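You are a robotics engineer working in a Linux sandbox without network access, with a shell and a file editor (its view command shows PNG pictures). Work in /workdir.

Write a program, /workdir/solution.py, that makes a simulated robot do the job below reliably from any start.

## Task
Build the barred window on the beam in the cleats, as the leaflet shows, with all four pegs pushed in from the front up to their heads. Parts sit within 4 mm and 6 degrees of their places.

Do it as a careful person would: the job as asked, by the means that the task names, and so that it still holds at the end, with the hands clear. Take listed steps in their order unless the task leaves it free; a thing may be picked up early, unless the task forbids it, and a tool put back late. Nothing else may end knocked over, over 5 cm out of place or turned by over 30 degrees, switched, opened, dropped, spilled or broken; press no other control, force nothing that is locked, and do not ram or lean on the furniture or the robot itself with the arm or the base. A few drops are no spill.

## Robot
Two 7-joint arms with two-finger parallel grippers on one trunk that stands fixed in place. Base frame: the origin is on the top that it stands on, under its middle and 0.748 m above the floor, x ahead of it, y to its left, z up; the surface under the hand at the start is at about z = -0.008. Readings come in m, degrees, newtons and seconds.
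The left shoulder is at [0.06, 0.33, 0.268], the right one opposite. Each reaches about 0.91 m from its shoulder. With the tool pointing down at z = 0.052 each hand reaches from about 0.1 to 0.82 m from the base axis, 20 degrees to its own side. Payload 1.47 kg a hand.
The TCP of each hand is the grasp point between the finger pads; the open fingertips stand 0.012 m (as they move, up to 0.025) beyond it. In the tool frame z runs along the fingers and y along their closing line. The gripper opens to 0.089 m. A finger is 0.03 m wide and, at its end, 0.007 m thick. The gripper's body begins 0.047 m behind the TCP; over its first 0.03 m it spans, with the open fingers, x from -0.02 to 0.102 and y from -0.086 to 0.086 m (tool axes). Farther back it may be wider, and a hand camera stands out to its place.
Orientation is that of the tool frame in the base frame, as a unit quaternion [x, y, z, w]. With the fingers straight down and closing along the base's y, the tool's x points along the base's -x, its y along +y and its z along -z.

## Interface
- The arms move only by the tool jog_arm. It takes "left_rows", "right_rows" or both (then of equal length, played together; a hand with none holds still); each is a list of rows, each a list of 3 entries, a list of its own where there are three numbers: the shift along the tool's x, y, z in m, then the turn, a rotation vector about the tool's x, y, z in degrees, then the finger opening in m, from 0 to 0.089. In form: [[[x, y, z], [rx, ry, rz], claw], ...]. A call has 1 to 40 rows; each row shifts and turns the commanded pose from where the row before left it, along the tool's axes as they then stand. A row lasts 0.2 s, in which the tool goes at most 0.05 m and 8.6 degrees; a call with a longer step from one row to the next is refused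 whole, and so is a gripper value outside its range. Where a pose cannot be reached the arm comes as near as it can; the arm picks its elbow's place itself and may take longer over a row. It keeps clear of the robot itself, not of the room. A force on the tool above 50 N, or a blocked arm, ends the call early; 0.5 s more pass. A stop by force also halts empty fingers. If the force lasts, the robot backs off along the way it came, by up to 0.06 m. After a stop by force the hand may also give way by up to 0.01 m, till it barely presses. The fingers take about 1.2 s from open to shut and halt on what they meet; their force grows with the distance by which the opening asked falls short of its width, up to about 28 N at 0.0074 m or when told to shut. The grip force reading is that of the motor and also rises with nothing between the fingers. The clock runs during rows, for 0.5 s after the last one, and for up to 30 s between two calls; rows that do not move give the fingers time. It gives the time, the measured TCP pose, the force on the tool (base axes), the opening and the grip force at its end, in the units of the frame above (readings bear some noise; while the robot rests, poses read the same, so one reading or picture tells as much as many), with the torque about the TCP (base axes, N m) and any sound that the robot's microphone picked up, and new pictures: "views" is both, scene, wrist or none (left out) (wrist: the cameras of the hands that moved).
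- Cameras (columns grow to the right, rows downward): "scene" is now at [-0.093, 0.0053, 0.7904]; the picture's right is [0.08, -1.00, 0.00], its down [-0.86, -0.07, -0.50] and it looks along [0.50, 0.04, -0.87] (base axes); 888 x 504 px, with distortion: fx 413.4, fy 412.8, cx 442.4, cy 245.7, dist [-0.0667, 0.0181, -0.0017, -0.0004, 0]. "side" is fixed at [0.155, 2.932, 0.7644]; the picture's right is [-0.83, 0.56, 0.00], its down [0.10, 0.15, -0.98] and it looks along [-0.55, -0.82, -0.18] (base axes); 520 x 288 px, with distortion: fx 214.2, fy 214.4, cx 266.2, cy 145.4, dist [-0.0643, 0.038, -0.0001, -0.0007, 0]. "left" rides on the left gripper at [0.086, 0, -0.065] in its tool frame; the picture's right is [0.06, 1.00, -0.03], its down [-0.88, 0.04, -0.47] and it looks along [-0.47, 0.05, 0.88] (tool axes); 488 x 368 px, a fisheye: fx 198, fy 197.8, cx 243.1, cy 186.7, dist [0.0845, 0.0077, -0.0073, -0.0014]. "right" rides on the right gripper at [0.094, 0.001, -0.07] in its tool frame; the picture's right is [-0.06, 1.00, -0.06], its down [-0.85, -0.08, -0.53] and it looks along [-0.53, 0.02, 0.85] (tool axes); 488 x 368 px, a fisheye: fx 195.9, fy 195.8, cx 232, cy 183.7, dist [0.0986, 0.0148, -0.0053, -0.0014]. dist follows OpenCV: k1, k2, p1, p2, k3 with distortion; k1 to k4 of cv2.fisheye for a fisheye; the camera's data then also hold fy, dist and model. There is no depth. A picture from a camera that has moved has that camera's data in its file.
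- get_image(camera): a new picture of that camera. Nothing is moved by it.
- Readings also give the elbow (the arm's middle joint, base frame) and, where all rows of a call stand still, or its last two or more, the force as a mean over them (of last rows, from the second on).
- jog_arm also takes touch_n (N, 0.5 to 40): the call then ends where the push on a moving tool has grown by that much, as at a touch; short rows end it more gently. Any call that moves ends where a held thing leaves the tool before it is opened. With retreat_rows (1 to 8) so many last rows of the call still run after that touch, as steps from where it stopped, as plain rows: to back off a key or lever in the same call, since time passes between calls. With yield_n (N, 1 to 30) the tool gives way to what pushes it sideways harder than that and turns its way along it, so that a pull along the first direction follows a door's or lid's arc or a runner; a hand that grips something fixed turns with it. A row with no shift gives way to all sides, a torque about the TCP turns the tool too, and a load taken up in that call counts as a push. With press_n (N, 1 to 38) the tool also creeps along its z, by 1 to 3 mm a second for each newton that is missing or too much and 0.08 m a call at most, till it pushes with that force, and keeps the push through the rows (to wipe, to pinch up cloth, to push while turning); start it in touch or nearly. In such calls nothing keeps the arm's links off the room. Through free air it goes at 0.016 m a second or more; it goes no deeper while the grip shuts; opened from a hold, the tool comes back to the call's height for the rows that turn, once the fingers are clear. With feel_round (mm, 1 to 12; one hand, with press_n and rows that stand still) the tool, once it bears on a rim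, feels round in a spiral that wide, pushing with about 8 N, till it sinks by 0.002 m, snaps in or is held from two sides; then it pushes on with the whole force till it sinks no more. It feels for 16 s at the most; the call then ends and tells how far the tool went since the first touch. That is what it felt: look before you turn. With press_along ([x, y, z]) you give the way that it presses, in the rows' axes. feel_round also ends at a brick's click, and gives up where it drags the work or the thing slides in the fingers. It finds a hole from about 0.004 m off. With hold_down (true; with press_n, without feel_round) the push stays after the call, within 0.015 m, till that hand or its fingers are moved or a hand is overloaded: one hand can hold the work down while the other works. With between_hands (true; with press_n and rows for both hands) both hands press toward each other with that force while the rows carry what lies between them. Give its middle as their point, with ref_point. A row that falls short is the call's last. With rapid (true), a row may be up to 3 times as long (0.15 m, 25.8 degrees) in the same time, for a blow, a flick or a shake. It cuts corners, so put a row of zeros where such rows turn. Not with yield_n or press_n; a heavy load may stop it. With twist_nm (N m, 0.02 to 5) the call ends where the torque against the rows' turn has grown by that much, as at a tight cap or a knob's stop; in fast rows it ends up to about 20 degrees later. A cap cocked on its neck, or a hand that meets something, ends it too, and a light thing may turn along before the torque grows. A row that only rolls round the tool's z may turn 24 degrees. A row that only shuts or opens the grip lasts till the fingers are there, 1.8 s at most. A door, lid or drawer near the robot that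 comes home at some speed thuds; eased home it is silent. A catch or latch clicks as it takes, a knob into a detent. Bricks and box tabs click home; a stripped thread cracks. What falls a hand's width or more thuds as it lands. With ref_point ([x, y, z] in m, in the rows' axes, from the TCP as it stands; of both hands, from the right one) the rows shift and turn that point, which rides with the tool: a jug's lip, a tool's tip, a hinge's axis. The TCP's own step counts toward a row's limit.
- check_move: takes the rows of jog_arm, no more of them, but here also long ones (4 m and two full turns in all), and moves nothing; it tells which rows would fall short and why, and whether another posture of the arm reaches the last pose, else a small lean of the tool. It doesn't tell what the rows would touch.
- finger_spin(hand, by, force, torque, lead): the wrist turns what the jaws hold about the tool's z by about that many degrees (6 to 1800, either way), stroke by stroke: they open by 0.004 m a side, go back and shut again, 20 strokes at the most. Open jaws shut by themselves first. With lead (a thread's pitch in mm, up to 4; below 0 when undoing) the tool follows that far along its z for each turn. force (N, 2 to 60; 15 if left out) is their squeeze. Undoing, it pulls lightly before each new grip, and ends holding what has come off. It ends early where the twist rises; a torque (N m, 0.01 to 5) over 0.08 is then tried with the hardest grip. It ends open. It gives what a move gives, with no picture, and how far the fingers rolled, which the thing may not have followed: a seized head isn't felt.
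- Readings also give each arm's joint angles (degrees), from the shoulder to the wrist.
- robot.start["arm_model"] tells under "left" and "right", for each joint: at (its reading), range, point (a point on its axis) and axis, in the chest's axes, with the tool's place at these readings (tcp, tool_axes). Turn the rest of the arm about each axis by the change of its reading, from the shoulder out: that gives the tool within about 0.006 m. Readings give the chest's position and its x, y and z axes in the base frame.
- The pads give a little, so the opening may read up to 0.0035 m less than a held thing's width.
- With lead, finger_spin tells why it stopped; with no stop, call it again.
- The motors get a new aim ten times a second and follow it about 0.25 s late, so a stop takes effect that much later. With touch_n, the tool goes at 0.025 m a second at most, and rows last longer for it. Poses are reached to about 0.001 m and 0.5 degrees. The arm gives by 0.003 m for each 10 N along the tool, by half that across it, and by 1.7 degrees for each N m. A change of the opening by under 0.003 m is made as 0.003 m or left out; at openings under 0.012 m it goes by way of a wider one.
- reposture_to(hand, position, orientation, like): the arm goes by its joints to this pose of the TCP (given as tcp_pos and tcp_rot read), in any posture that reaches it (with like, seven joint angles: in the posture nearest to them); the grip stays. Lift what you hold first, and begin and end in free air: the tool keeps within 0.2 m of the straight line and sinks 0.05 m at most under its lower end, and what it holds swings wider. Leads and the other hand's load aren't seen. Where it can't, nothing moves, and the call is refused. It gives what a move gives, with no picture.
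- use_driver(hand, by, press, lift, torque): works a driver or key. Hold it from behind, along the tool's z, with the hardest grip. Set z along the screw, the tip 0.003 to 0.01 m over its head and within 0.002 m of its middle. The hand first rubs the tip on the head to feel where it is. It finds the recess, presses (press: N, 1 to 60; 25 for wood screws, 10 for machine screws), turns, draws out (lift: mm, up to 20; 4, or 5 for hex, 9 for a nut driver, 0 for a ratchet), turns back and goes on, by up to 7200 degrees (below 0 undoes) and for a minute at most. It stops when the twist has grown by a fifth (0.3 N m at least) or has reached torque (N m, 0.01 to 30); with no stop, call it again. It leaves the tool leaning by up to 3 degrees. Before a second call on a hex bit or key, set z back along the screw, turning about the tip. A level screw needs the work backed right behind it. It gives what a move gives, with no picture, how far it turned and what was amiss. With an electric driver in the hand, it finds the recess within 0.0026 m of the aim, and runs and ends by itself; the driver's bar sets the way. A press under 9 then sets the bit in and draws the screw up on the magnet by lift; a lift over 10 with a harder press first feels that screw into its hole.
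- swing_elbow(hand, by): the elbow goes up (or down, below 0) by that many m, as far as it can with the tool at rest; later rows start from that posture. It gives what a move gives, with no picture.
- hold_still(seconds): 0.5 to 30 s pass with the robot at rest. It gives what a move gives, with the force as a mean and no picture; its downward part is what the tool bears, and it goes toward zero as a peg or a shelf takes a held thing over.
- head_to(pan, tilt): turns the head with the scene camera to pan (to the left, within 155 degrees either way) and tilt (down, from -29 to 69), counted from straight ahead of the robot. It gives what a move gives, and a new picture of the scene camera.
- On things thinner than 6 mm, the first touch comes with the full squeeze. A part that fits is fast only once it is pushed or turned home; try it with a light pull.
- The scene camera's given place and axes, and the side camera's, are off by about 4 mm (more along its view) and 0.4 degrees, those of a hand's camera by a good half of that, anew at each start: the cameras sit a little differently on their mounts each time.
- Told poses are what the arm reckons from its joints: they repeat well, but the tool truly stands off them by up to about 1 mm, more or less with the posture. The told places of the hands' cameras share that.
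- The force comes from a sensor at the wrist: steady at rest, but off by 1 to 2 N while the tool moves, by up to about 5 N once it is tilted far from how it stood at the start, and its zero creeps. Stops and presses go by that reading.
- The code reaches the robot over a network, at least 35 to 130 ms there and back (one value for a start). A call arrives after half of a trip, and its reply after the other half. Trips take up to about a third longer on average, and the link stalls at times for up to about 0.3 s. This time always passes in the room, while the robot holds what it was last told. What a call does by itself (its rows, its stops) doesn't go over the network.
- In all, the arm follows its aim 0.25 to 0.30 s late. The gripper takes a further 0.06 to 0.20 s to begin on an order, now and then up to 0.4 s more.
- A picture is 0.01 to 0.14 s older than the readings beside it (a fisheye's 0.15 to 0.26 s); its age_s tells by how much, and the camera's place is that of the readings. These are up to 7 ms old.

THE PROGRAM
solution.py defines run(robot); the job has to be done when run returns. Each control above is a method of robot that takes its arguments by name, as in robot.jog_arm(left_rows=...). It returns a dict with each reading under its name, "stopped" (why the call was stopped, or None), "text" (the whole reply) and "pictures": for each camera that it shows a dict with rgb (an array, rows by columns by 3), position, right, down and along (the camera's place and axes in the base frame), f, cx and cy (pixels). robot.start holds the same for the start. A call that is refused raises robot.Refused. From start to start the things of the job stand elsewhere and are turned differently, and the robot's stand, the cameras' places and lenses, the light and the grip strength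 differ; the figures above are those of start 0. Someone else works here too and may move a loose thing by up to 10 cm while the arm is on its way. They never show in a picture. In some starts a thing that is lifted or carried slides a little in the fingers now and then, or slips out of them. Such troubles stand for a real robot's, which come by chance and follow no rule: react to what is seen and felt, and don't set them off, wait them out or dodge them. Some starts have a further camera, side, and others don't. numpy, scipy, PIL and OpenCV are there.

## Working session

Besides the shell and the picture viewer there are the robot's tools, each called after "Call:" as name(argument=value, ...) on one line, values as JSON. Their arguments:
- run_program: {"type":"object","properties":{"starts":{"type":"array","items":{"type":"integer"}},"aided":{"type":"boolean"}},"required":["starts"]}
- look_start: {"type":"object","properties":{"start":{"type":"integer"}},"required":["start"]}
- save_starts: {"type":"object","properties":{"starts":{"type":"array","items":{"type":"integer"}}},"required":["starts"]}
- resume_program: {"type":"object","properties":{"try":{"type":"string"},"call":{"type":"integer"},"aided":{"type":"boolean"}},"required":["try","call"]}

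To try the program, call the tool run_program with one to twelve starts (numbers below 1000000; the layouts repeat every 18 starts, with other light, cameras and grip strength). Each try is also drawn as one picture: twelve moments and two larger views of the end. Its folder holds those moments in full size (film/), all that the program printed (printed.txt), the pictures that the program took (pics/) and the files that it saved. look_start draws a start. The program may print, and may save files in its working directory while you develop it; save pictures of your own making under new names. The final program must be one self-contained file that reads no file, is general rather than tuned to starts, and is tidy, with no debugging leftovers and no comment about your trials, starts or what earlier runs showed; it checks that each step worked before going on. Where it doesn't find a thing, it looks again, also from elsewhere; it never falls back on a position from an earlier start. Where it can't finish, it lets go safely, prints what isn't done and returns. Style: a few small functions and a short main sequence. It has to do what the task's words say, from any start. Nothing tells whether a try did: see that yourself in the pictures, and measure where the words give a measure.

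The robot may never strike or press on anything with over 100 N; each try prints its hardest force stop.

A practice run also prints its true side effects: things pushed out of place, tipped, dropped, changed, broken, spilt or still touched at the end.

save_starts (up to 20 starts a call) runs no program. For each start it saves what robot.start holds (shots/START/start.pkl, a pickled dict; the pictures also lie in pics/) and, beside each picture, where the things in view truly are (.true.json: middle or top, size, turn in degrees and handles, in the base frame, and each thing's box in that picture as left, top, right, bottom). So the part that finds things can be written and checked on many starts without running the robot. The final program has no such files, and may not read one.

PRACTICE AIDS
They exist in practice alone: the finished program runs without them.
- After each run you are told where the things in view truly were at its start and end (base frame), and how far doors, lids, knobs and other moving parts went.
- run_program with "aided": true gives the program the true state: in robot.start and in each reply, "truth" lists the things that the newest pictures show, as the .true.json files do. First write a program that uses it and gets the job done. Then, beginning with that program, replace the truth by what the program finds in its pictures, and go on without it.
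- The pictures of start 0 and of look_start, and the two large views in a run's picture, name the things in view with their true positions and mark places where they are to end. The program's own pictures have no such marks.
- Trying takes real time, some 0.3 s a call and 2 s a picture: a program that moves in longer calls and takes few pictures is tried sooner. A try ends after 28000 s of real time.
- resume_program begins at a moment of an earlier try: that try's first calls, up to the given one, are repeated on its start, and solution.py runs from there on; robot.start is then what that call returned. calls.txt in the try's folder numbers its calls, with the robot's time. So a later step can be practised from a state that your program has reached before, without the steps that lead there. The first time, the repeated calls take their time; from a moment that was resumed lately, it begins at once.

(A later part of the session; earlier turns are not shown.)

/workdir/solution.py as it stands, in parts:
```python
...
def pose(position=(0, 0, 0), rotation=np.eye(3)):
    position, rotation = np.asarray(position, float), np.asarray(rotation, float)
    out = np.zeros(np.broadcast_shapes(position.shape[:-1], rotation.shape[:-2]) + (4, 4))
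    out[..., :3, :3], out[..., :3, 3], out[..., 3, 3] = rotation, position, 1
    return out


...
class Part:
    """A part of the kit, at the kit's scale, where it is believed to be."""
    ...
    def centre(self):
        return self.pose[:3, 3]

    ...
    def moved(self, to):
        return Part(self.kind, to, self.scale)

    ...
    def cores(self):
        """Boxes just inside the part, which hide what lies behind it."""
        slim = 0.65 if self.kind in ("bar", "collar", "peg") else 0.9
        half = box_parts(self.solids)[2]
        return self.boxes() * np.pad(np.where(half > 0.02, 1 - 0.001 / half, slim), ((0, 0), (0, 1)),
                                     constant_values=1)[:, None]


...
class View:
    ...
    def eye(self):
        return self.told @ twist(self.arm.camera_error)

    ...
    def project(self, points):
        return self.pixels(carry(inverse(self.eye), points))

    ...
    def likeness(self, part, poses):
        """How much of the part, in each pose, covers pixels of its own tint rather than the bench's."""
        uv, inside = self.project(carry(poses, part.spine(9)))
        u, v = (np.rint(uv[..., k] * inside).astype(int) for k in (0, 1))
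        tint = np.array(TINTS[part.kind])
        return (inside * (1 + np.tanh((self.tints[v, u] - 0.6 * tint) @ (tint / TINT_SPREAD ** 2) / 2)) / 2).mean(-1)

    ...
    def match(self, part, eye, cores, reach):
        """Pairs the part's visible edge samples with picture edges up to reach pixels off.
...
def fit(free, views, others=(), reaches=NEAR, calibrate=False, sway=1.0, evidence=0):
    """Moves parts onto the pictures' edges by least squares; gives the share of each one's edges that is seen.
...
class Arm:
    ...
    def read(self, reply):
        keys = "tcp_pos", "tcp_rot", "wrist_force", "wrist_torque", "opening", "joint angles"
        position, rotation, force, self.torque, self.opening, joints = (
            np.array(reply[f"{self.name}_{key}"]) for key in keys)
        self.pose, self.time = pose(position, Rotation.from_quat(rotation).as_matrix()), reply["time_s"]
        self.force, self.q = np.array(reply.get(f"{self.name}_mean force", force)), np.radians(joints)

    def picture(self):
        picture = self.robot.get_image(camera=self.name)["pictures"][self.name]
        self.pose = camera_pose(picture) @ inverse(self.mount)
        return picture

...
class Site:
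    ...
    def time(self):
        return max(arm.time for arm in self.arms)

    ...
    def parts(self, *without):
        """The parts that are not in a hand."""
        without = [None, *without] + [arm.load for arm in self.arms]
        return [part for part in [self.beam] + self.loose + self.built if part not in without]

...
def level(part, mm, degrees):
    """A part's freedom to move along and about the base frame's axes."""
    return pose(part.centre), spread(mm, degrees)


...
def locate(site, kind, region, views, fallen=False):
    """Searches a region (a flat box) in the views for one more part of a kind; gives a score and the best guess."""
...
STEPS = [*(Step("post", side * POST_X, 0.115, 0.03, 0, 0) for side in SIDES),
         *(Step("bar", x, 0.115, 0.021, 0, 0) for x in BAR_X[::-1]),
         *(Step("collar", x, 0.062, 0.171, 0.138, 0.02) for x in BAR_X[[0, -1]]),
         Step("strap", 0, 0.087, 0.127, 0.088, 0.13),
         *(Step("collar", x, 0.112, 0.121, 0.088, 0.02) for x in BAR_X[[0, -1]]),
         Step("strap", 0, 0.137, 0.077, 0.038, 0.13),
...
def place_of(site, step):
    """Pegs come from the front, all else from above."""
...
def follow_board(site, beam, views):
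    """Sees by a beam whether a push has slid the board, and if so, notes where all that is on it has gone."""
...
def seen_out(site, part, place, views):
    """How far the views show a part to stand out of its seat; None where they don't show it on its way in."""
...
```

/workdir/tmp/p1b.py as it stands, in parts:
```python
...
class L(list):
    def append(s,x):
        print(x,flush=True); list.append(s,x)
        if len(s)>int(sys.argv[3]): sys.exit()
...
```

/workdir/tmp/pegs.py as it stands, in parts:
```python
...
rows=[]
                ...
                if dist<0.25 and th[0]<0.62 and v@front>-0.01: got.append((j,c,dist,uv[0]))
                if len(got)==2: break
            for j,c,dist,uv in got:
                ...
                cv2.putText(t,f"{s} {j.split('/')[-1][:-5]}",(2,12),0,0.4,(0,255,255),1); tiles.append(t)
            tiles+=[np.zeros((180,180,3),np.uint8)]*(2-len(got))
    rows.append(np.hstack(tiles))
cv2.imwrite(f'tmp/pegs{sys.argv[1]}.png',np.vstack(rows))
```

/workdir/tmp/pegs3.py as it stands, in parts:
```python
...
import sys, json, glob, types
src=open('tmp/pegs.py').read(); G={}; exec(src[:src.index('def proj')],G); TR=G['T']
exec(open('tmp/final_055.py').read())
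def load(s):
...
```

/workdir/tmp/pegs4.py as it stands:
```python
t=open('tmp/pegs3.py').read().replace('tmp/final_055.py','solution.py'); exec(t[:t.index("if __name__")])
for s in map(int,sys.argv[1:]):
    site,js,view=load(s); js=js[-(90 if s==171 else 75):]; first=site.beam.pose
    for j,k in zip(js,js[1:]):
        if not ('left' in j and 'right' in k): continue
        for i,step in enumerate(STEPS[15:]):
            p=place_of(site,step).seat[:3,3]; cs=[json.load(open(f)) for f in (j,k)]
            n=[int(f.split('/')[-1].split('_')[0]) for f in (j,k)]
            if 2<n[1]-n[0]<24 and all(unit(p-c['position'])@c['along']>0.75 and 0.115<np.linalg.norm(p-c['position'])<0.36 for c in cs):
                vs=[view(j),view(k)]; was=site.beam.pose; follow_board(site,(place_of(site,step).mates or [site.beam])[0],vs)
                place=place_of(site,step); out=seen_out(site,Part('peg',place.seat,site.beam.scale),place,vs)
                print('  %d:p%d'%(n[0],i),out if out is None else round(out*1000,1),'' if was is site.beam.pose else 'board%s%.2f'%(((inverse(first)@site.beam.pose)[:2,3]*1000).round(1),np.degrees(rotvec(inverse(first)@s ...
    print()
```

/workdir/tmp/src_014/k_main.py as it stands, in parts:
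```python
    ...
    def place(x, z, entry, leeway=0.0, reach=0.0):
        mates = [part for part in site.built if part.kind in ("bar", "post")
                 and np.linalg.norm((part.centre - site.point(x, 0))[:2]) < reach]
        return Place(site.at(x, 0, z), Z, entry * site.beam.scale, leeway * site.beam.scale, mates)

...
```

View /workdir/tmp/m.png

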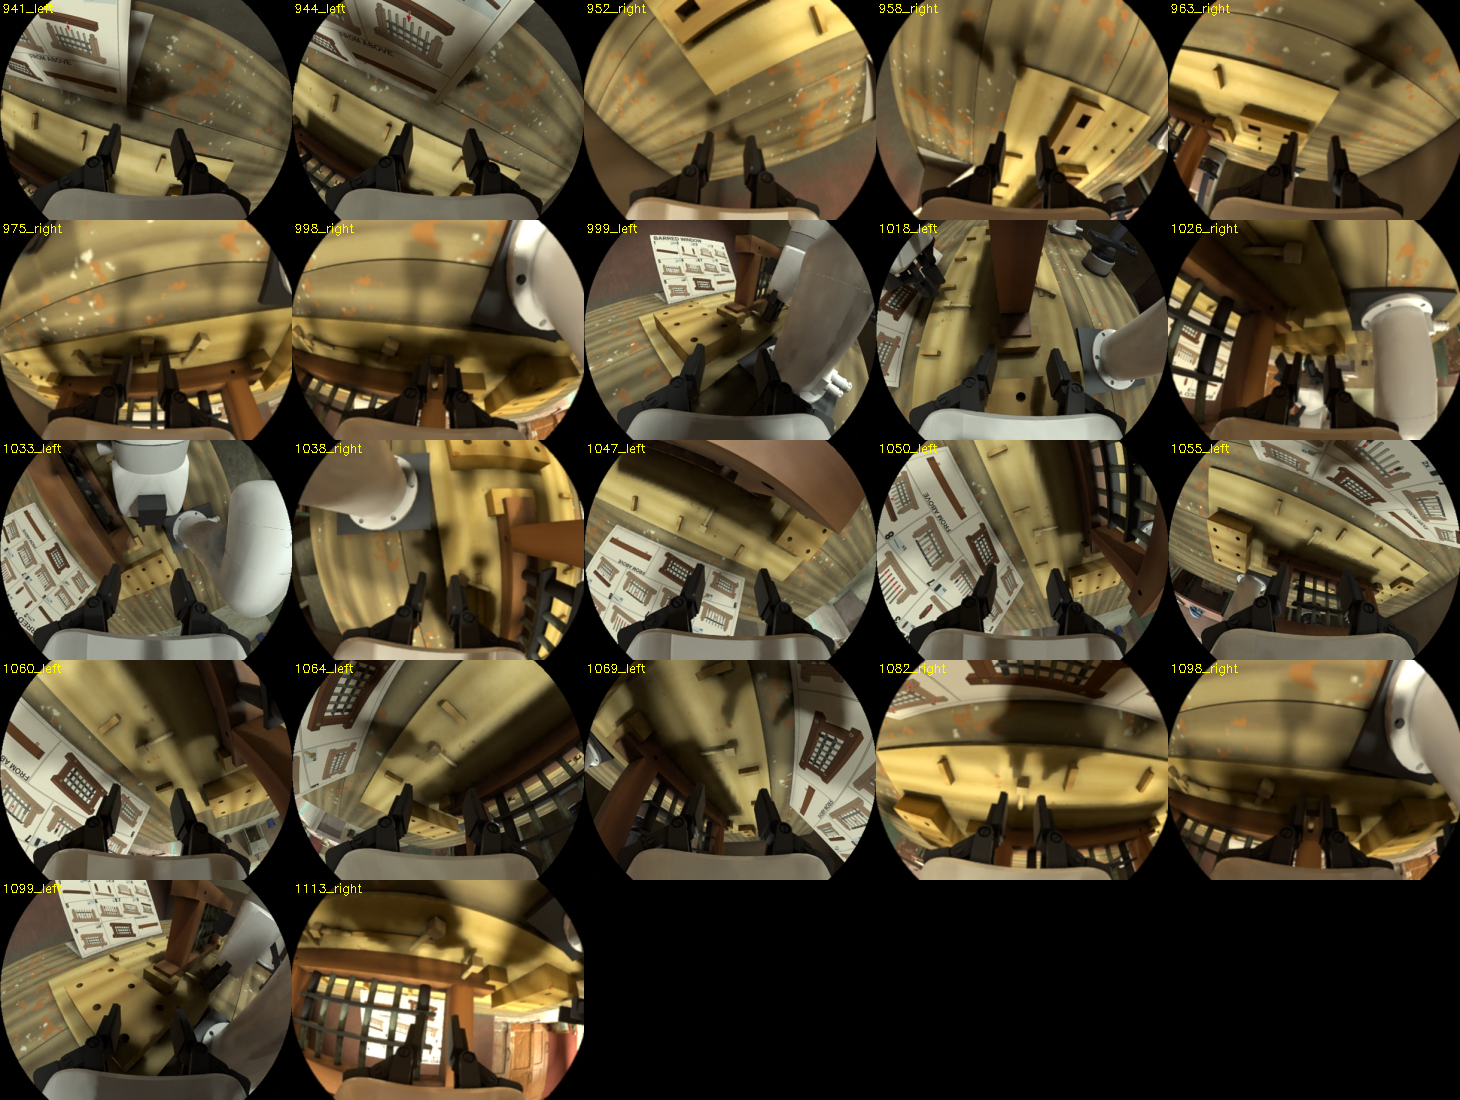

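View /workdir/tmp/m2.png

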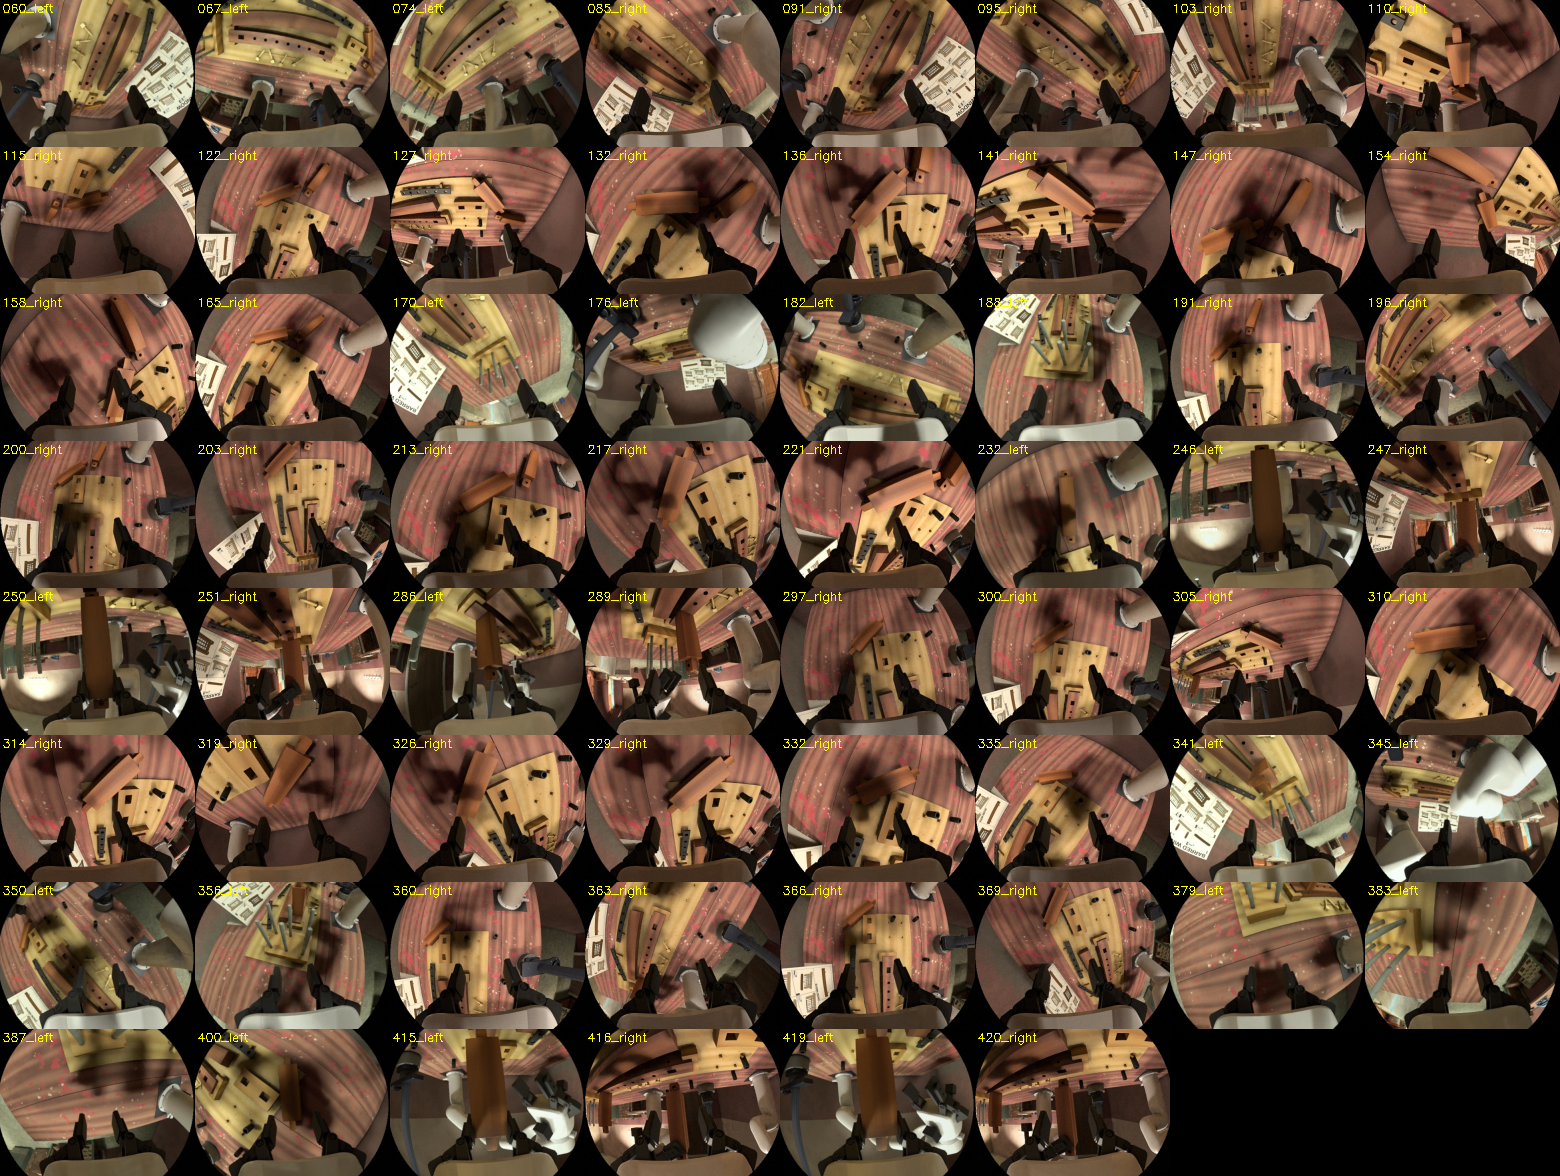

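View /workdir/runs/058_start180/film.png

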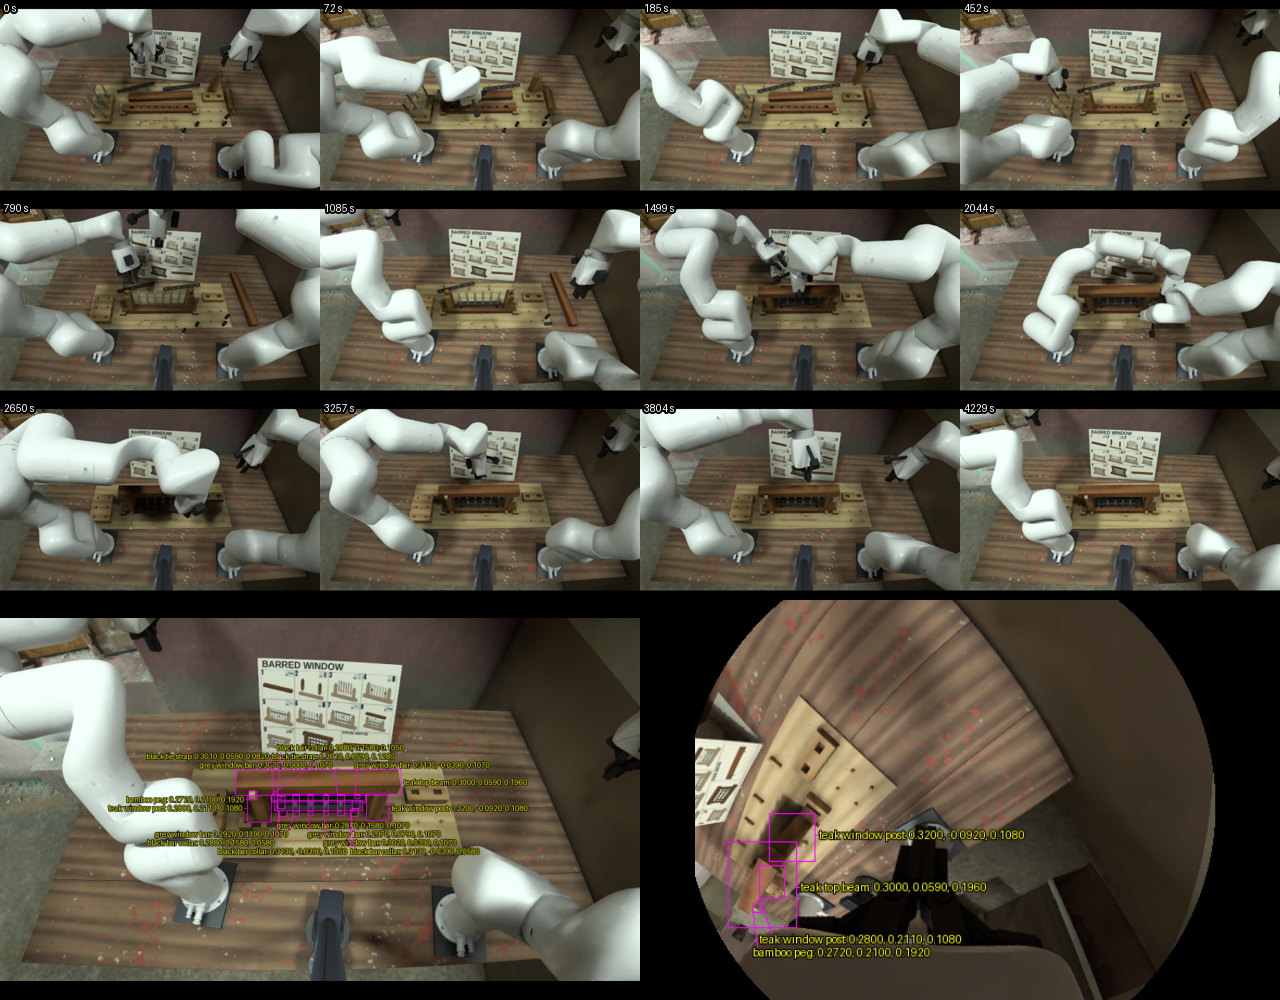

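View /workdir/tmp/m.png

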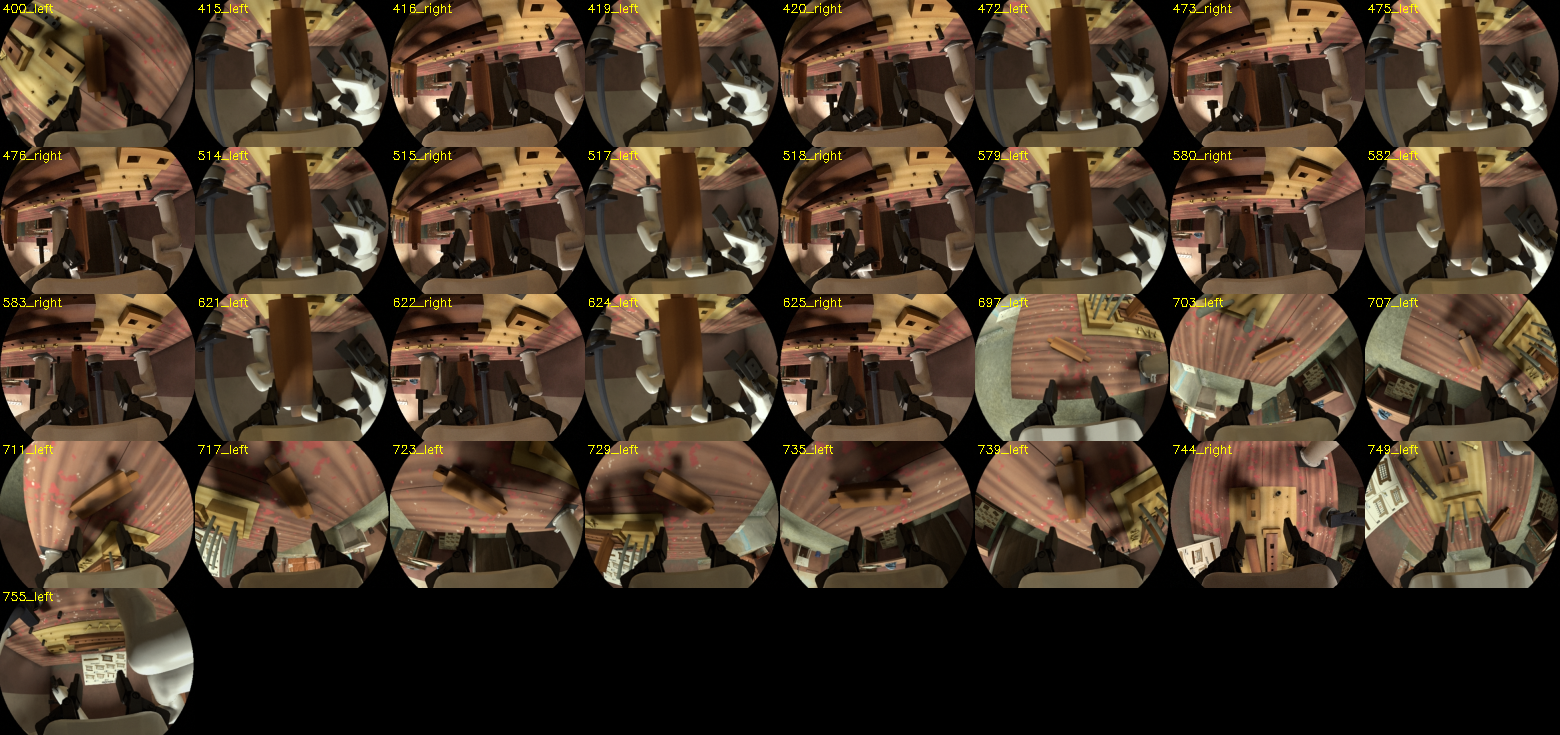

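View /workdir/tmp/m2.png

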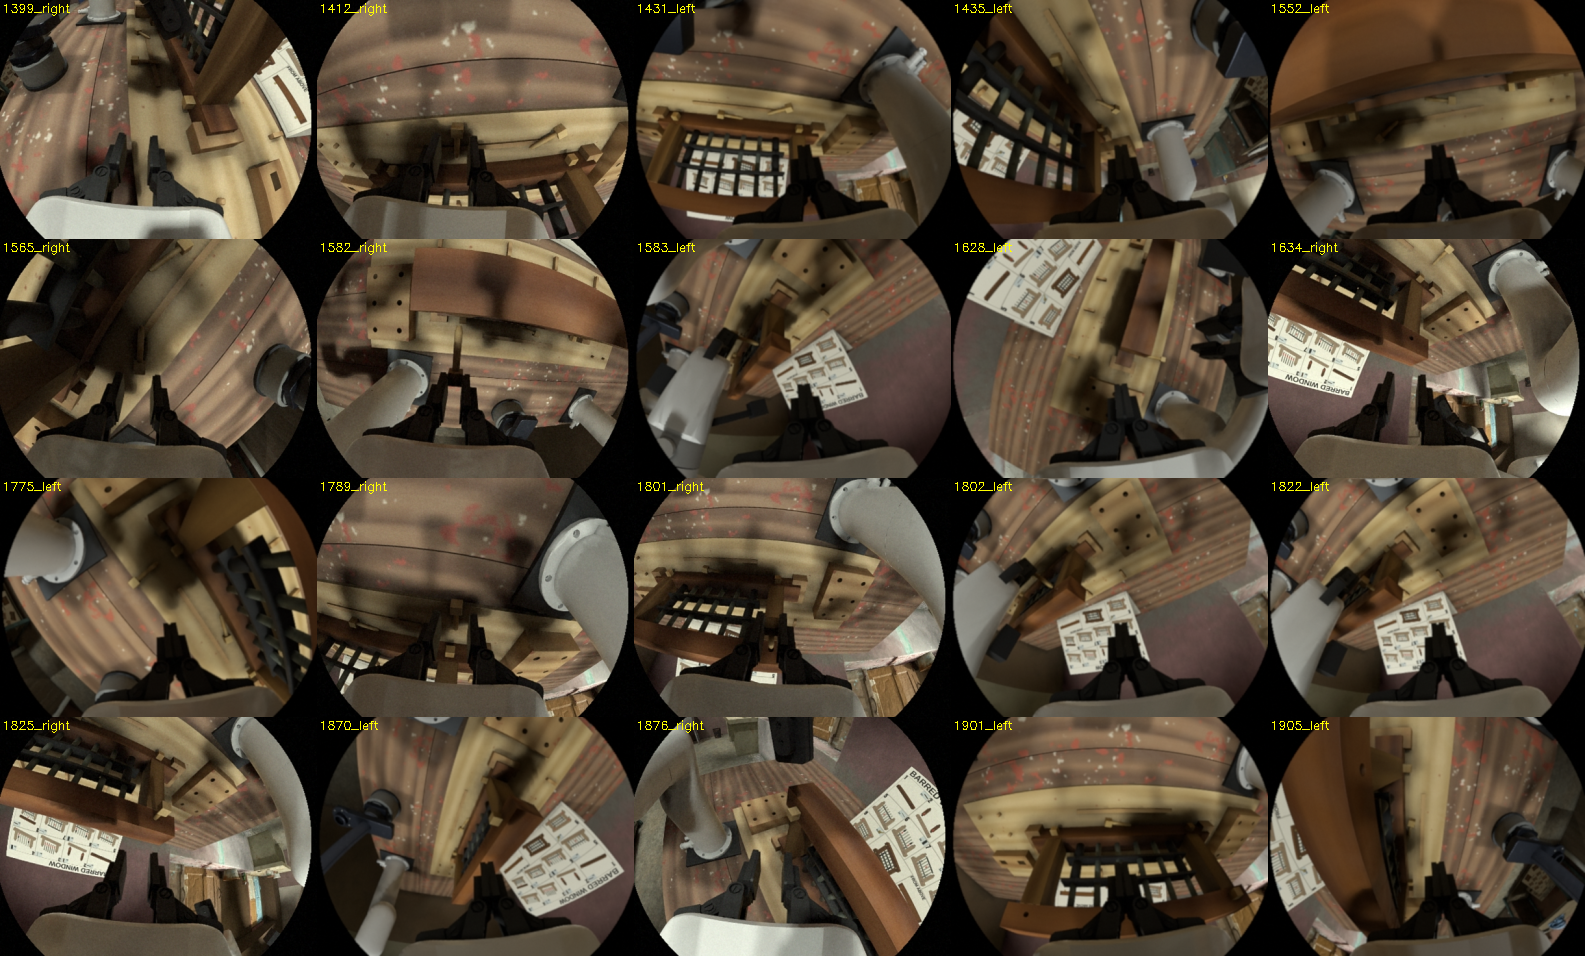

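```bash
cd /workdir && python - <<'EOF'
s=open('tmp/pegs.py').read()
s=s.replace("T = {","T = {172:([0.349,0.111],[0.292,-0.21],0.116,0.21),173:([0.325,-0.099],[0.392,-0.42],0.122,0.216),174:([0.294,0.199],[0.362,-0.115],0.112,0.204),175:([0.359,0.214],[0.326,-0.097],0.109,0.199),176:([0.311,-0.051],[0.271,0.253],0.107,0.195),177:([0.374,0.198],[0.321,-0.109],0.109,0.199),178:([0.301,-0.162],[0.372,-0.475],0.118,0.211),179:([0.312,0.089],[0.335,0.396],0.114,0.203),180:([0.32,-0.092],[0.28,0.211],0.108,0.196),181:([0.282,0.007],[0.277,0.324],0.115,0.206),182:([0.402,-0.309],[0.326,-0.014],0.108,0.196),183:([0.355,-0.088],[0.293,0.222],0.119,0.21),").replace('05[67]','05[678]').replace("len(got)==2","len(got)==1").replace("(2-len(got))","(1-len(got))").replace("np.vstack(rows)","np.hstack([np.vstack(rows[:5]),np.vstack(rows[5:]+[rows[0]*0])])")
open('tmp/pegs.py','w').write(s)
s=open('tmp/pegs3.py').read().replace('05[67]','05[678]'); open('tmp/pegs3.py','w').write(s)
s=open('tmp/pegs4.py').read().replace('else 75','else 52'); open('tmp/pegs4.py','w').write(s)
EOF
cat > tmp/p176.py <<'EOF'
t=open('tmp/pegs3.py').read().replace('tmp/final_055.py','solution.py'); exec(t[:t.index("if __name__")])
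import time,resource
site,js,view=load(176); vs=[view(js[-1])]; step=STEPS[15]; t0=time.time()
follow_board(site,(place_of(site,step).mates or [site.beam])[0],vs); place=place_of(site,step)
print(js[-1],seen_out(site,Part('peg',place.seat,site.beam.scale),place,vs),time.time()-t0,resource.getrusage(0).ru_maxrss/1e3)
EOF
(timeout 60 python tmp/p176.py; python tmp/pegs.py 172 173 174 175 177 178 181 182 183; timeout 60 python tmp/pegs4.py 172 173 174 175) > tmp/p1.txt 2>&1 & timeout 80 python tmp/pegs4.py 177 178 181 182 183 > tmp/p2.txt 2>&1; wait; cat tmp/p1.txt tmp/p2.txt | sed 's/board[^;]*//g;s/survey.*//'; sed -n '60,107p;141,170p' src/g_survey.py; grep -n "LIKELY.*=" src/*.py; sed -n '/^def confirm/,$p' src/d_vision.py
```

```text
176 
runs/058_start176/pics/1113_right.json 0.028227906949217948 0.3347477912902832 173.704
172 
  965:p0 30.5 ;  1010:p0 -0.4 ;  1010:p2 None ;  1200:p1 30.4 ;  1246:p1 -0.0 ;  1300:p0 0.6 ;  1300:p2 19.5 ;  1354:p0 0.9 ;  1354:p2 0.3 ;  1437:p3 26.8 ;  1500:p1 -0.3 ;  1500:p3 8.5 ;  1534:p3 -0.5 ;
173 
  1096:p0 -0.2 ;  1259:p1 30.5 ;  1322:p1 0.3 ;  1381:p2 18.3 ;  1428:p2 -0.2 ;  1470:p3 41.6 ;  1507:p1 0.4 ;  1507:p3 23.0 ;  1574:p3 0.0 ;
174 
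  795:p1 25.4 ;  958:p0 22.7 ;  1017:p0 -0.4 ;  1067:p1 11.3 ;  1107:p1 -0.0 ;  1166:p2 17.3 ;  1208:p0 0.7 ;  1208:p2 -0.1 ;  1264:p3 16.7 ;  1311:p3 0.2 ;
175 
  743:p1 -1.2 ;  885:p0 31.2 ;  945:p0 28.2 ;  996:p0 0.0 ;  1057:p1 14.1 ;  1102:p1 -0.3 ;  1192:p0 0.1 ;  1192:p2 25.1 ;  1290:p2 1.7 ;  1349:p1 0.6 ;  1349:p3 22.8 ;  1391:p1 -0.1 ;  1391:p3 0.1 ;
177 
  755:p1 40.7 ;  882:p0 33.0 ;  933:p0 0.2 ;  986:p1 10.8 ;  1027:p1 -0.2 ;  1089:p0 0.2 ;  1089:p2 18.3 ;  1139:p2 0.2 ;  1220:p3 20.9 ;  1297:p1 0.6 ;  1297:p3 8.3 ;  1343:p3 0.0 ;
178 
  948:p0 9.4 ;  981:p0 5.3 ;  1028:p0 0.4 ;  1055:p1 None ;  1393:p0 0.5 ;  1393:p2 19.2 ;  1445:p0 0.8 ;  1445:p2 -0.1 ;  1549:p3 31.9 ;  1609:p1 0.7 ;  1609:p3 0.4 ;
181 
  775:p1 12.6 ;  963:p0 0.1 ;  1019:p1 19.7 ;  1076:p1 11.9 ;  1115:p1 -0.3 ;  1180:p0 1.1 ;  1180:p2 17.3 ;  1236:p0 0.9 ;  1236:p2 -0.2 ;  1291:p1 -0.1 ;  1291:p3 16.7 ;  1340:p1 0.4 ;  1340:p3 -0.2 ;
182 
  1008:p0 11.8 ;  1054:p0 0.0 ;  1105:p1 26.0 ;  1184:p1 1.1 ;  1262:p0 0.6 ;  1262:p2 28.5 ;  1335:p0 0.9 ;  1335:p2 7.5 ;  1379:p0 0.6 ;  1379:p2 1.0 ;  1444:p1 None ;  1444:p3 17.3 ;  1497:p1 0.1 ;  1497:p3 0.2 ;
183 
  1039:p2 None ;  1086:p0 19.2 ;  1130:p0 -0.2 ;  1222:p1 16.5 ;  1263:p1 0.6 ;  1322:p0 1.0 ;  1322:p2 15.7 ;  1369:p0 0.6 ;  1369:p2 0.1 ;  1444:p1 -0.1 ;  1444:p3 20.3 ;  1498:p3 0.6 ;
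        u, v = np.rint(view.project(points)[0].T * seen).astype(int)
        white += (seen * grey[v, u] / np.percentile(grey, 98)).reshape(len(xs), -1).sum(1)
        count += seen.reshape(len(xs), -1).sum(1)
    site.leaflet = leaflet(xs[np.convolve(white / count, np.ones(45), "same").argmax()], 0.24)


def doubted(site, part):
    """How often a part of this kind was believed to be there and could not be taken."""
    return sum(clearance(part.boxes()[None], old.boxes())[0] < 0 for old in site.doubted if old.kind == part.kind)


def expected(site, part):
    """Whether a part of this kind that is being looked for was let go right there."""
    return any(old.kind == part.kind and old not in site.doubted and apart(old.pose, part.pose)[0] < 0.03
               for old in site.lost)


def locate(site, kind, region, views, fallen=False):
    """Searches a region (a flat box) in the views for one more part of a kind; gives a score and the best guess."""
    def trial(guess):
        score = confirm(guess, views, site.parts(), level(guess, 4, 5), evidence=1.2 * len(part.edges))
        perch = carry(guess.pose, part.corners)[:, 2].min() - site.beam.centre[2]
        score = score * 0.85 ** min(doubted(site, guess), 2) + 0.18 * expected(site, guess)
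        free = clearance(guess.cores()[None], np.vstack([solids, shift(z=0.02) @ MAST]))[0] > -0.003
        return (score - np.clip(3 * (perch - 0.015), 0, 0.1)) * free, guess

    part, found = Part(kind, None, site.beam.scale), []
    solids = np.vstack([site.solids(), MAST] + [arm.column for arm in site.arms])
    for _ in range(3):
        area = region
        for _ in range(2):
            spots = carry(area, RANDOM.uniform(-1, 1, (18000, 3)) * RANDOM.choice([1, 1, 1, 1, 0.2], (18000, 1)))
            score, guess = best(map(trial, search(part, resting_poses(part, spots, solids, fallen), views, solids)))
            area = pose(guess.centre, 0.03 * np.eye(3)) if guess else region
            found.append((score, guess))
        if best(found)[0] > SURE + 0.15 * fallen:
            break
    log("locate", kind, round(best(found)[0], 2), best(found)[1] and (inverse(site.beam.pose) @ best(found)[1].pose)[:3, 2:].T.ravel().round(3))
    return best(found)


def in_racks(site, kind, views):
    """The parts of a kind, other than the known ones, that the views show in their rack."""
    parts = [Part(kind, site.at(*hole), site.beam.scale) for hole in RACKS.get(kind, ())]
    return [part for part in parts if min(np.linalg.norm(part.centre - other.centre) for other in site.parts()) > 0.02
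            and confirm(part, views, site.parts(), level(part, (3, 3, 1), 1.5)) > 0.28]



def look_round(site, spot, distance):
    """Views of a spot from three sides."""
    sights = turn(Z, RANDOM.uniform(0, 120) + np.arange(0, 360, 120))[:, :3, :3] @ (0.6, 0, -1)
    make_room(site, site.nearer(spot))
    return sum((look_at(site, site.nearer(spot), spot, distance, sight) for sight in sights), [])


def look_for(site, lost):
    """Looks for a part that has moved or fallen: first round where it was, then all over the bench."""
    near, anywhere = pose(lost.centre, 0.17 * np.eye(3)), site.frame @ box((-0.7, 0.7), (-0.4, 0.35), (0, 0))
    site.keep_out = np.vstack([site.keep_out, shift(z=-0.16) @ UNSURVEYED] + [lost.boxes()] * (lost in site.doubted))
    views, found = look_round(site, lost.centre * (1, 1, 0), 0.2 + 1.5 * min(lost.corners.max(), 0.12)), []
    for attempt, region in enumerate((near, near, anywhere, anywhere)):
        if attempt == 2:
            views += overview(site)
        found += [(1, part) for part in in_racks(site, lost.kind, views) if doubted(site, part) < 2]
        score, part = locate(site, lost.kind, region, views, fallen=True)
        if score > 0.22 and best(found)[0] < 1:
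            views += look_round(site, part.centre, 0.13 + 0.5 * part.corners.max())
            found.append(locate(site, lost.kind, pose(part.centre, 0.04 * np.eye(3)), views, fallen=True))
        if best(found)[0] > SURE - 0.1 * (lost.kind == "peg"):
            break
    site.keep_out, (score, part) = NO_BOXES, best(found)
    dump(views, [part] if part else [], "l")
    if score > 0.8 * LIKELY:
        site.find(lost, part)
        while clearance(part.cores()[None], site.frame @ site.leaflet)[0] < 0:
            site.leaflet = shift(y=0.003) @ site.leaflet @ np.diag([0.99, 1, 1, 1])
src/g_survey.py:13:SURE, LIKELY = 0.55, 0.38
def confirm(part, views, others, freedom, **options):
    """Fits a part in the views that show it best; tells how sure it is that the part is there."""
    weights = best_views(views, part.centre[None], np.vstack([other.cores() for other in others]), 6)[:, 0]
    views = [view for view, weight in zip(views, weights) if weight]
    if not views:
        return 0
    support = fit([(part, *freedom)], views, others, **options)[0]
    return support * (0.5 + 0.5 * np.mean([view.likeness(part, part.pose) for view in views]))
```

View /workdir/tmp/pegs172.png

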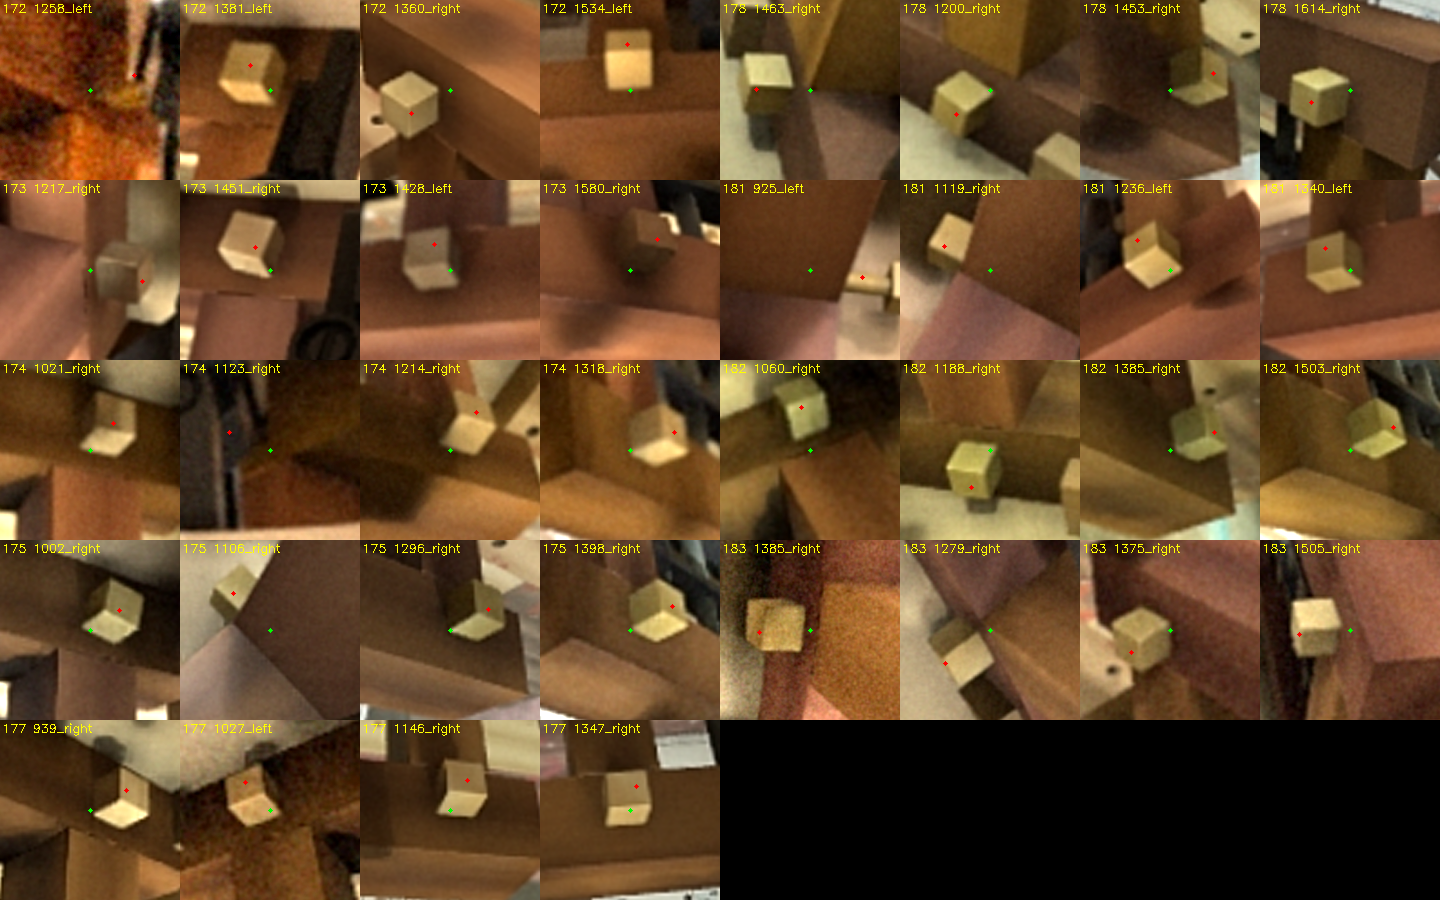

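```bash
cd /workdir && cat > tmp/p179.py <<'EOF'
t=open('tmp/pegs3.py').read().replace('tmp/final_055.py','solution.py'); exec(t[:t.index("if __name__")])
import time,resource
site,js,view=load(179); site.built=site.built[:1]
num=lambda f:int(f.split('/')[-1].split('_')[0])
print([ (a.name,(a.camera_error*1000).round(1)) for a in site.arms])
tiles=[]
for ns,c in ((((697,703,707,711,717,723),(0.182,0.734,0.015)),) if sys.argv[1]=='a' else (((122,127,132,136,141,165),(0.412,-0.175,0.024)),)):
    vs=[view(j) for j in js if num(j) in ns]
    sc,p=locate(site,'post',pose(np.array(c),0.03*np.eye(3)),vs,True)
    print(sc,p.centre.round(3),p.pose[:3,:3].round(2).tolist(),'support',fit([(p.moved(p.pose),*level(p,4,5))],vs,site.parts()),'like',[round(float(v.likeness(p,p.pose)),2) for v in vs],resource.getrusage(0).ru_maxrss/1e3)
    for v in vs:
        uv=v.project(p.centre[None])[0][0]; k=2.0; M=np.array([[k,0,240-k*uv[0]],[0,k,180-k*uv[1]]])
        im=cv2.warpAffine(v.picture['rgb'][...,::-1],M,(480,360),flags=cv2.INTER_CUBIC)
        pts=v.match(p,v.eye,p.cores(),1)[0]
        for q in v.project(pts)[0][::2]: cv2.circle(im,tuple((M@np.r_[q,1]).round().astype(int)),1,(0,255,0),-1)
        tiles.append(im)
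cv2.imwrite(f'tmp/m{sys.argv[1]}.png',np.vstack([np.hstack(tiles[:3]),np.hstack(tiles[3:])]))
EOF
timeout 90 python tmp/p179.py a > tmp/p1.txt 2>&1 & timeout 90 python tmp/p179.py b > tmp/p2.txt 2>&1; wait; cat tmp/p1.txt tmp/p2.txt; python -c "
import cv2,numpy as np; cv2.imwrite('tmp/m.png',cv2.resize(np.vstack([cv2.imread('tmp/ma.png'),cv2.imread('tmp/mb.png')]),None,fx=0.85,fy=0.85,interpolation=cv2.INTER_AREA))"; ls runs/058_start179/pics/*.png | sed 's/.*\///;s/_left.png/L/;s/_right.png/R/' | sort -n | tail -90 | tr '\n' ' '
```

```text
179 survey beam vs end truth [ 0.4 -0.3  0.5] -0.23 scale 0.933 0.934
[('left', array([-0. , -2.2, -0.7,  3.4, -0. , -3.2])), ('right', array([ 0.9,  1.6,  3.4, -5.9,  2. , -2.1]))]
Traceback (most recent call last):
  File "/workdir/tmp/p179.py", line 9, in <module>
    sc,p=locate(site,'post',pose(np.array(c),0.03*np.eye(3)),vs,True)
         ~~~~~~^^^^^^^^^^^^^^^^^^^^^^^^^^^^^^^^^^^^^^^^^^^^^^^^^^^^^^
  File "<string>", line 1197, in locate
AttributeError: 'types.SimpleNamespace' object has no attribute 'column'
179 survey beam vs end truth [ 0.4 -0.3  0.5] -0.23 scale 0.933 0.934
[('left', array([-0. , -2.2, -0.7,  3.4, -0. , -3.2])), ('right', array([ 0.9,  1.6,  3.4, -5.9,  2. , -2.1]))]
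Traceback (most recent call last):
  File "/workdir/tmp/p179.py", line 9, in <module>
    sc,p=locate(site,'post',pose(np.array(c),0.03*np.eye(3)),vs,True)
         ~~~~~~^^^^^^^^^^^^^^^^^^^^^^^^^^^^^^^^^^^^^^^^^^^^^^^^^^^^^^
  File "<string>", line 1197, in locate
AttributeError: 'types.SimpleNamespace' object has no attribute 'column'
400L 415L 416R 419L 420R 472L 473R 475L 476R 514L 515R 517L 518R 579L 580R 582L 583R 621L 622R 624L 625R 697L 703L 707L 711L 717L 723L 729L 735L 739L 744R 749L 755L 763L 769L 772R 778R 782R 786R 794L 798L 805L 812L 818L 822L 826L 842L 843R 845L 846R 848L 849R 886L 887R 889L 890R 928L 929R 931L 932R 970L 971R 973L 974R 1012L 1013R 1015L 1016R 1063L 1068L 1074L 1078L 1082L 1088L 1095L 1100L 1106L 1110L 1117R 1123L 1131L 1136L 1142L 1146R 1149R 1152R 1156R 1167L 1173L 1179L [ WARN:0@0.010] global loadsave.cpp:275 findDecoder imread_('tmp/ma.png'): can't open/read file: check file path/integrity
[ WARN:0@0.010] global loadsave.cpp:275 findDecoder imread_('tmp/mb.png'): can't open/read file: check file path/integrity
Traceback (most recent call last):
  File "<string>", line 2, in <module>
    import cv2,numpy as np; cv2.imwrite('tmp/m.png',cv2.resize(np.vstack([cv2.imread('tmp/ma.png'),cv2.imread('tmp/mb.png')]),None,fx=0.85,fy=0.85,interpolation=cv2.INTER_AREA))
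                                                    ~~~~~~~~~~^^^^^^^^^^^^^^^^^^^^^^^^^^^^^^^^^^^^^^^^^^^^^^^^^^^^^^^^^^^^^^^^^^^^^^^^^^^^^^^^^^^^^^^^^^^^^^^^^^^^^^^^^^^^^^^^^^
cv2.error: OpenCV(4.12.0) :-1: error: (-5:Bad argument) in function 'resize'
> Overload resolution failed:
>  - src data type = object is not supported
>  - Expected Ptr<cv::UMat> for argument 'src'
```

View /workdir/tmp/m.png

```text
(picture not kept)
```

```bash
cd /workdir && sed -i 's/^tiles=\[\]/tiles=[]; site.doubted=[]\nfor a in site.arms: a.column=MAST/; s/(697,703,707,711,717,723)/(1063,1068,1074,1078,1082,1088)/' tmp/p179.py; timeout 90 python tmp/p179.py a > tmp/p1.txt 2>&1 & timeout 90 python tmp/p179.py b > tmp/p2.txt 2>&1; wait; cat tmp/p1.txt tmp/p2.txt | grep -v "^\[('left\|survey"; python -c "
import cv2,numpy as np; cv2.imwrite('tmp/m.png',cv2.resize(np.vstack([cv2.imread('tmp/ma.png'),cv2.imread('tmp/mb.png')]),None,fx=0.8,fy=0.8,interpolation=cv2.INTER_AREA))"; python tmp/sheet2.py runs/058_start179 3 1 tmp/m2.png 250 419 848 251 420 849; grep -n "def post_shape" -A9 src/c_shapes.py; grep -n "^RESTS" -A7 src/c_shapes.py
```

```text
0.6494659986560108 [0.183 0.735 0.015] [[-0.0, 0.77, -0.63], [0.0, -0.63, -0.77], [-1.0, -0.0, -0.0]] support [np.float64(0.8549970555686612)] like [0.9, 0.65, 0.04, 0.09, 0.87, 0.52] 244.496
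0.5560971933333408 [ 0.412 -0.174  0.023] [[0.0, -0.61, 0.79], [-0.0, 0.79, 0.61], [-1.0, -0.0, 0.0]] support [np.float64(0.8293912050535353)] like [0.76, 0.01, 0.46, 0.05, 0.02, 0.66] 242.872
57:def post_shape():
58-    solids = [box((-0.018, 0.018), (-0.025, 0.025), (-0.075, 0.075))]
59-    solids += [box((-0.0125, 0.0125), (-0.0085, 0.0085), (k * 0.075, k * 0.105)) for k in SIDES]
60-    edges = [block_edges(solids[0])] + [oblong_edges(k * 0.105 * Z, k * Z, 0.0103, 0.0063) for k in SIDES]
61-    edges += [line((i * 0.0125, j * 0.0085, k * 0.076), (i * 0.0125, j * 0.0085, k * 0.101), i * X, j * Y)
62-              for i, j, k in product(SIDES, repeat=3)]
63-    edges += [ring_edges(j * 0.0085 * Y + k * 0.091 * Z, j * Y, 0.0044, count=6) for j, k in product(SIDES, SIDES)]
64-    return edges, solids
65-
66-
98:RESTS = {"post": [UPRIGHT, LYING, LYING @ turn(Z, 90)], "bar": [UPRIGHT, LYING], "collar": [UPRIGHT, LYING, LYING],
99-         "strap": [UPRIGHT], "top beam": [UPRIGHT], "peg": [turn(Z, 90)]}
100-TINTS = {  # log of brightness, of red over green and of green over blue, against the bench
101-    "post": (-0.2, 0.2, 0.15), "top beam": (-0.1, 0.17, 0.15), "bar": (0, -0.14, -0.12), "collar": (-1, -0.1, -0.18),
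102-    "strap": (-0.8, -0.12, -0.2), "peg": (0.4, -0.03, 0.2)}
103-
104-WALLS = np.array([box((-1.5, 1.5), (0.455, 0.6), (0, 1)), box((0.74, 0.9), (-1, 1), (0, 1))])
105-FLOORS = np.array([box((-1.5, 1.5), (-1, 1), (-0.1, -0.009)), box((-0.437, 0.437), (-0.126, 0.2), (-0.05, 0))])
```

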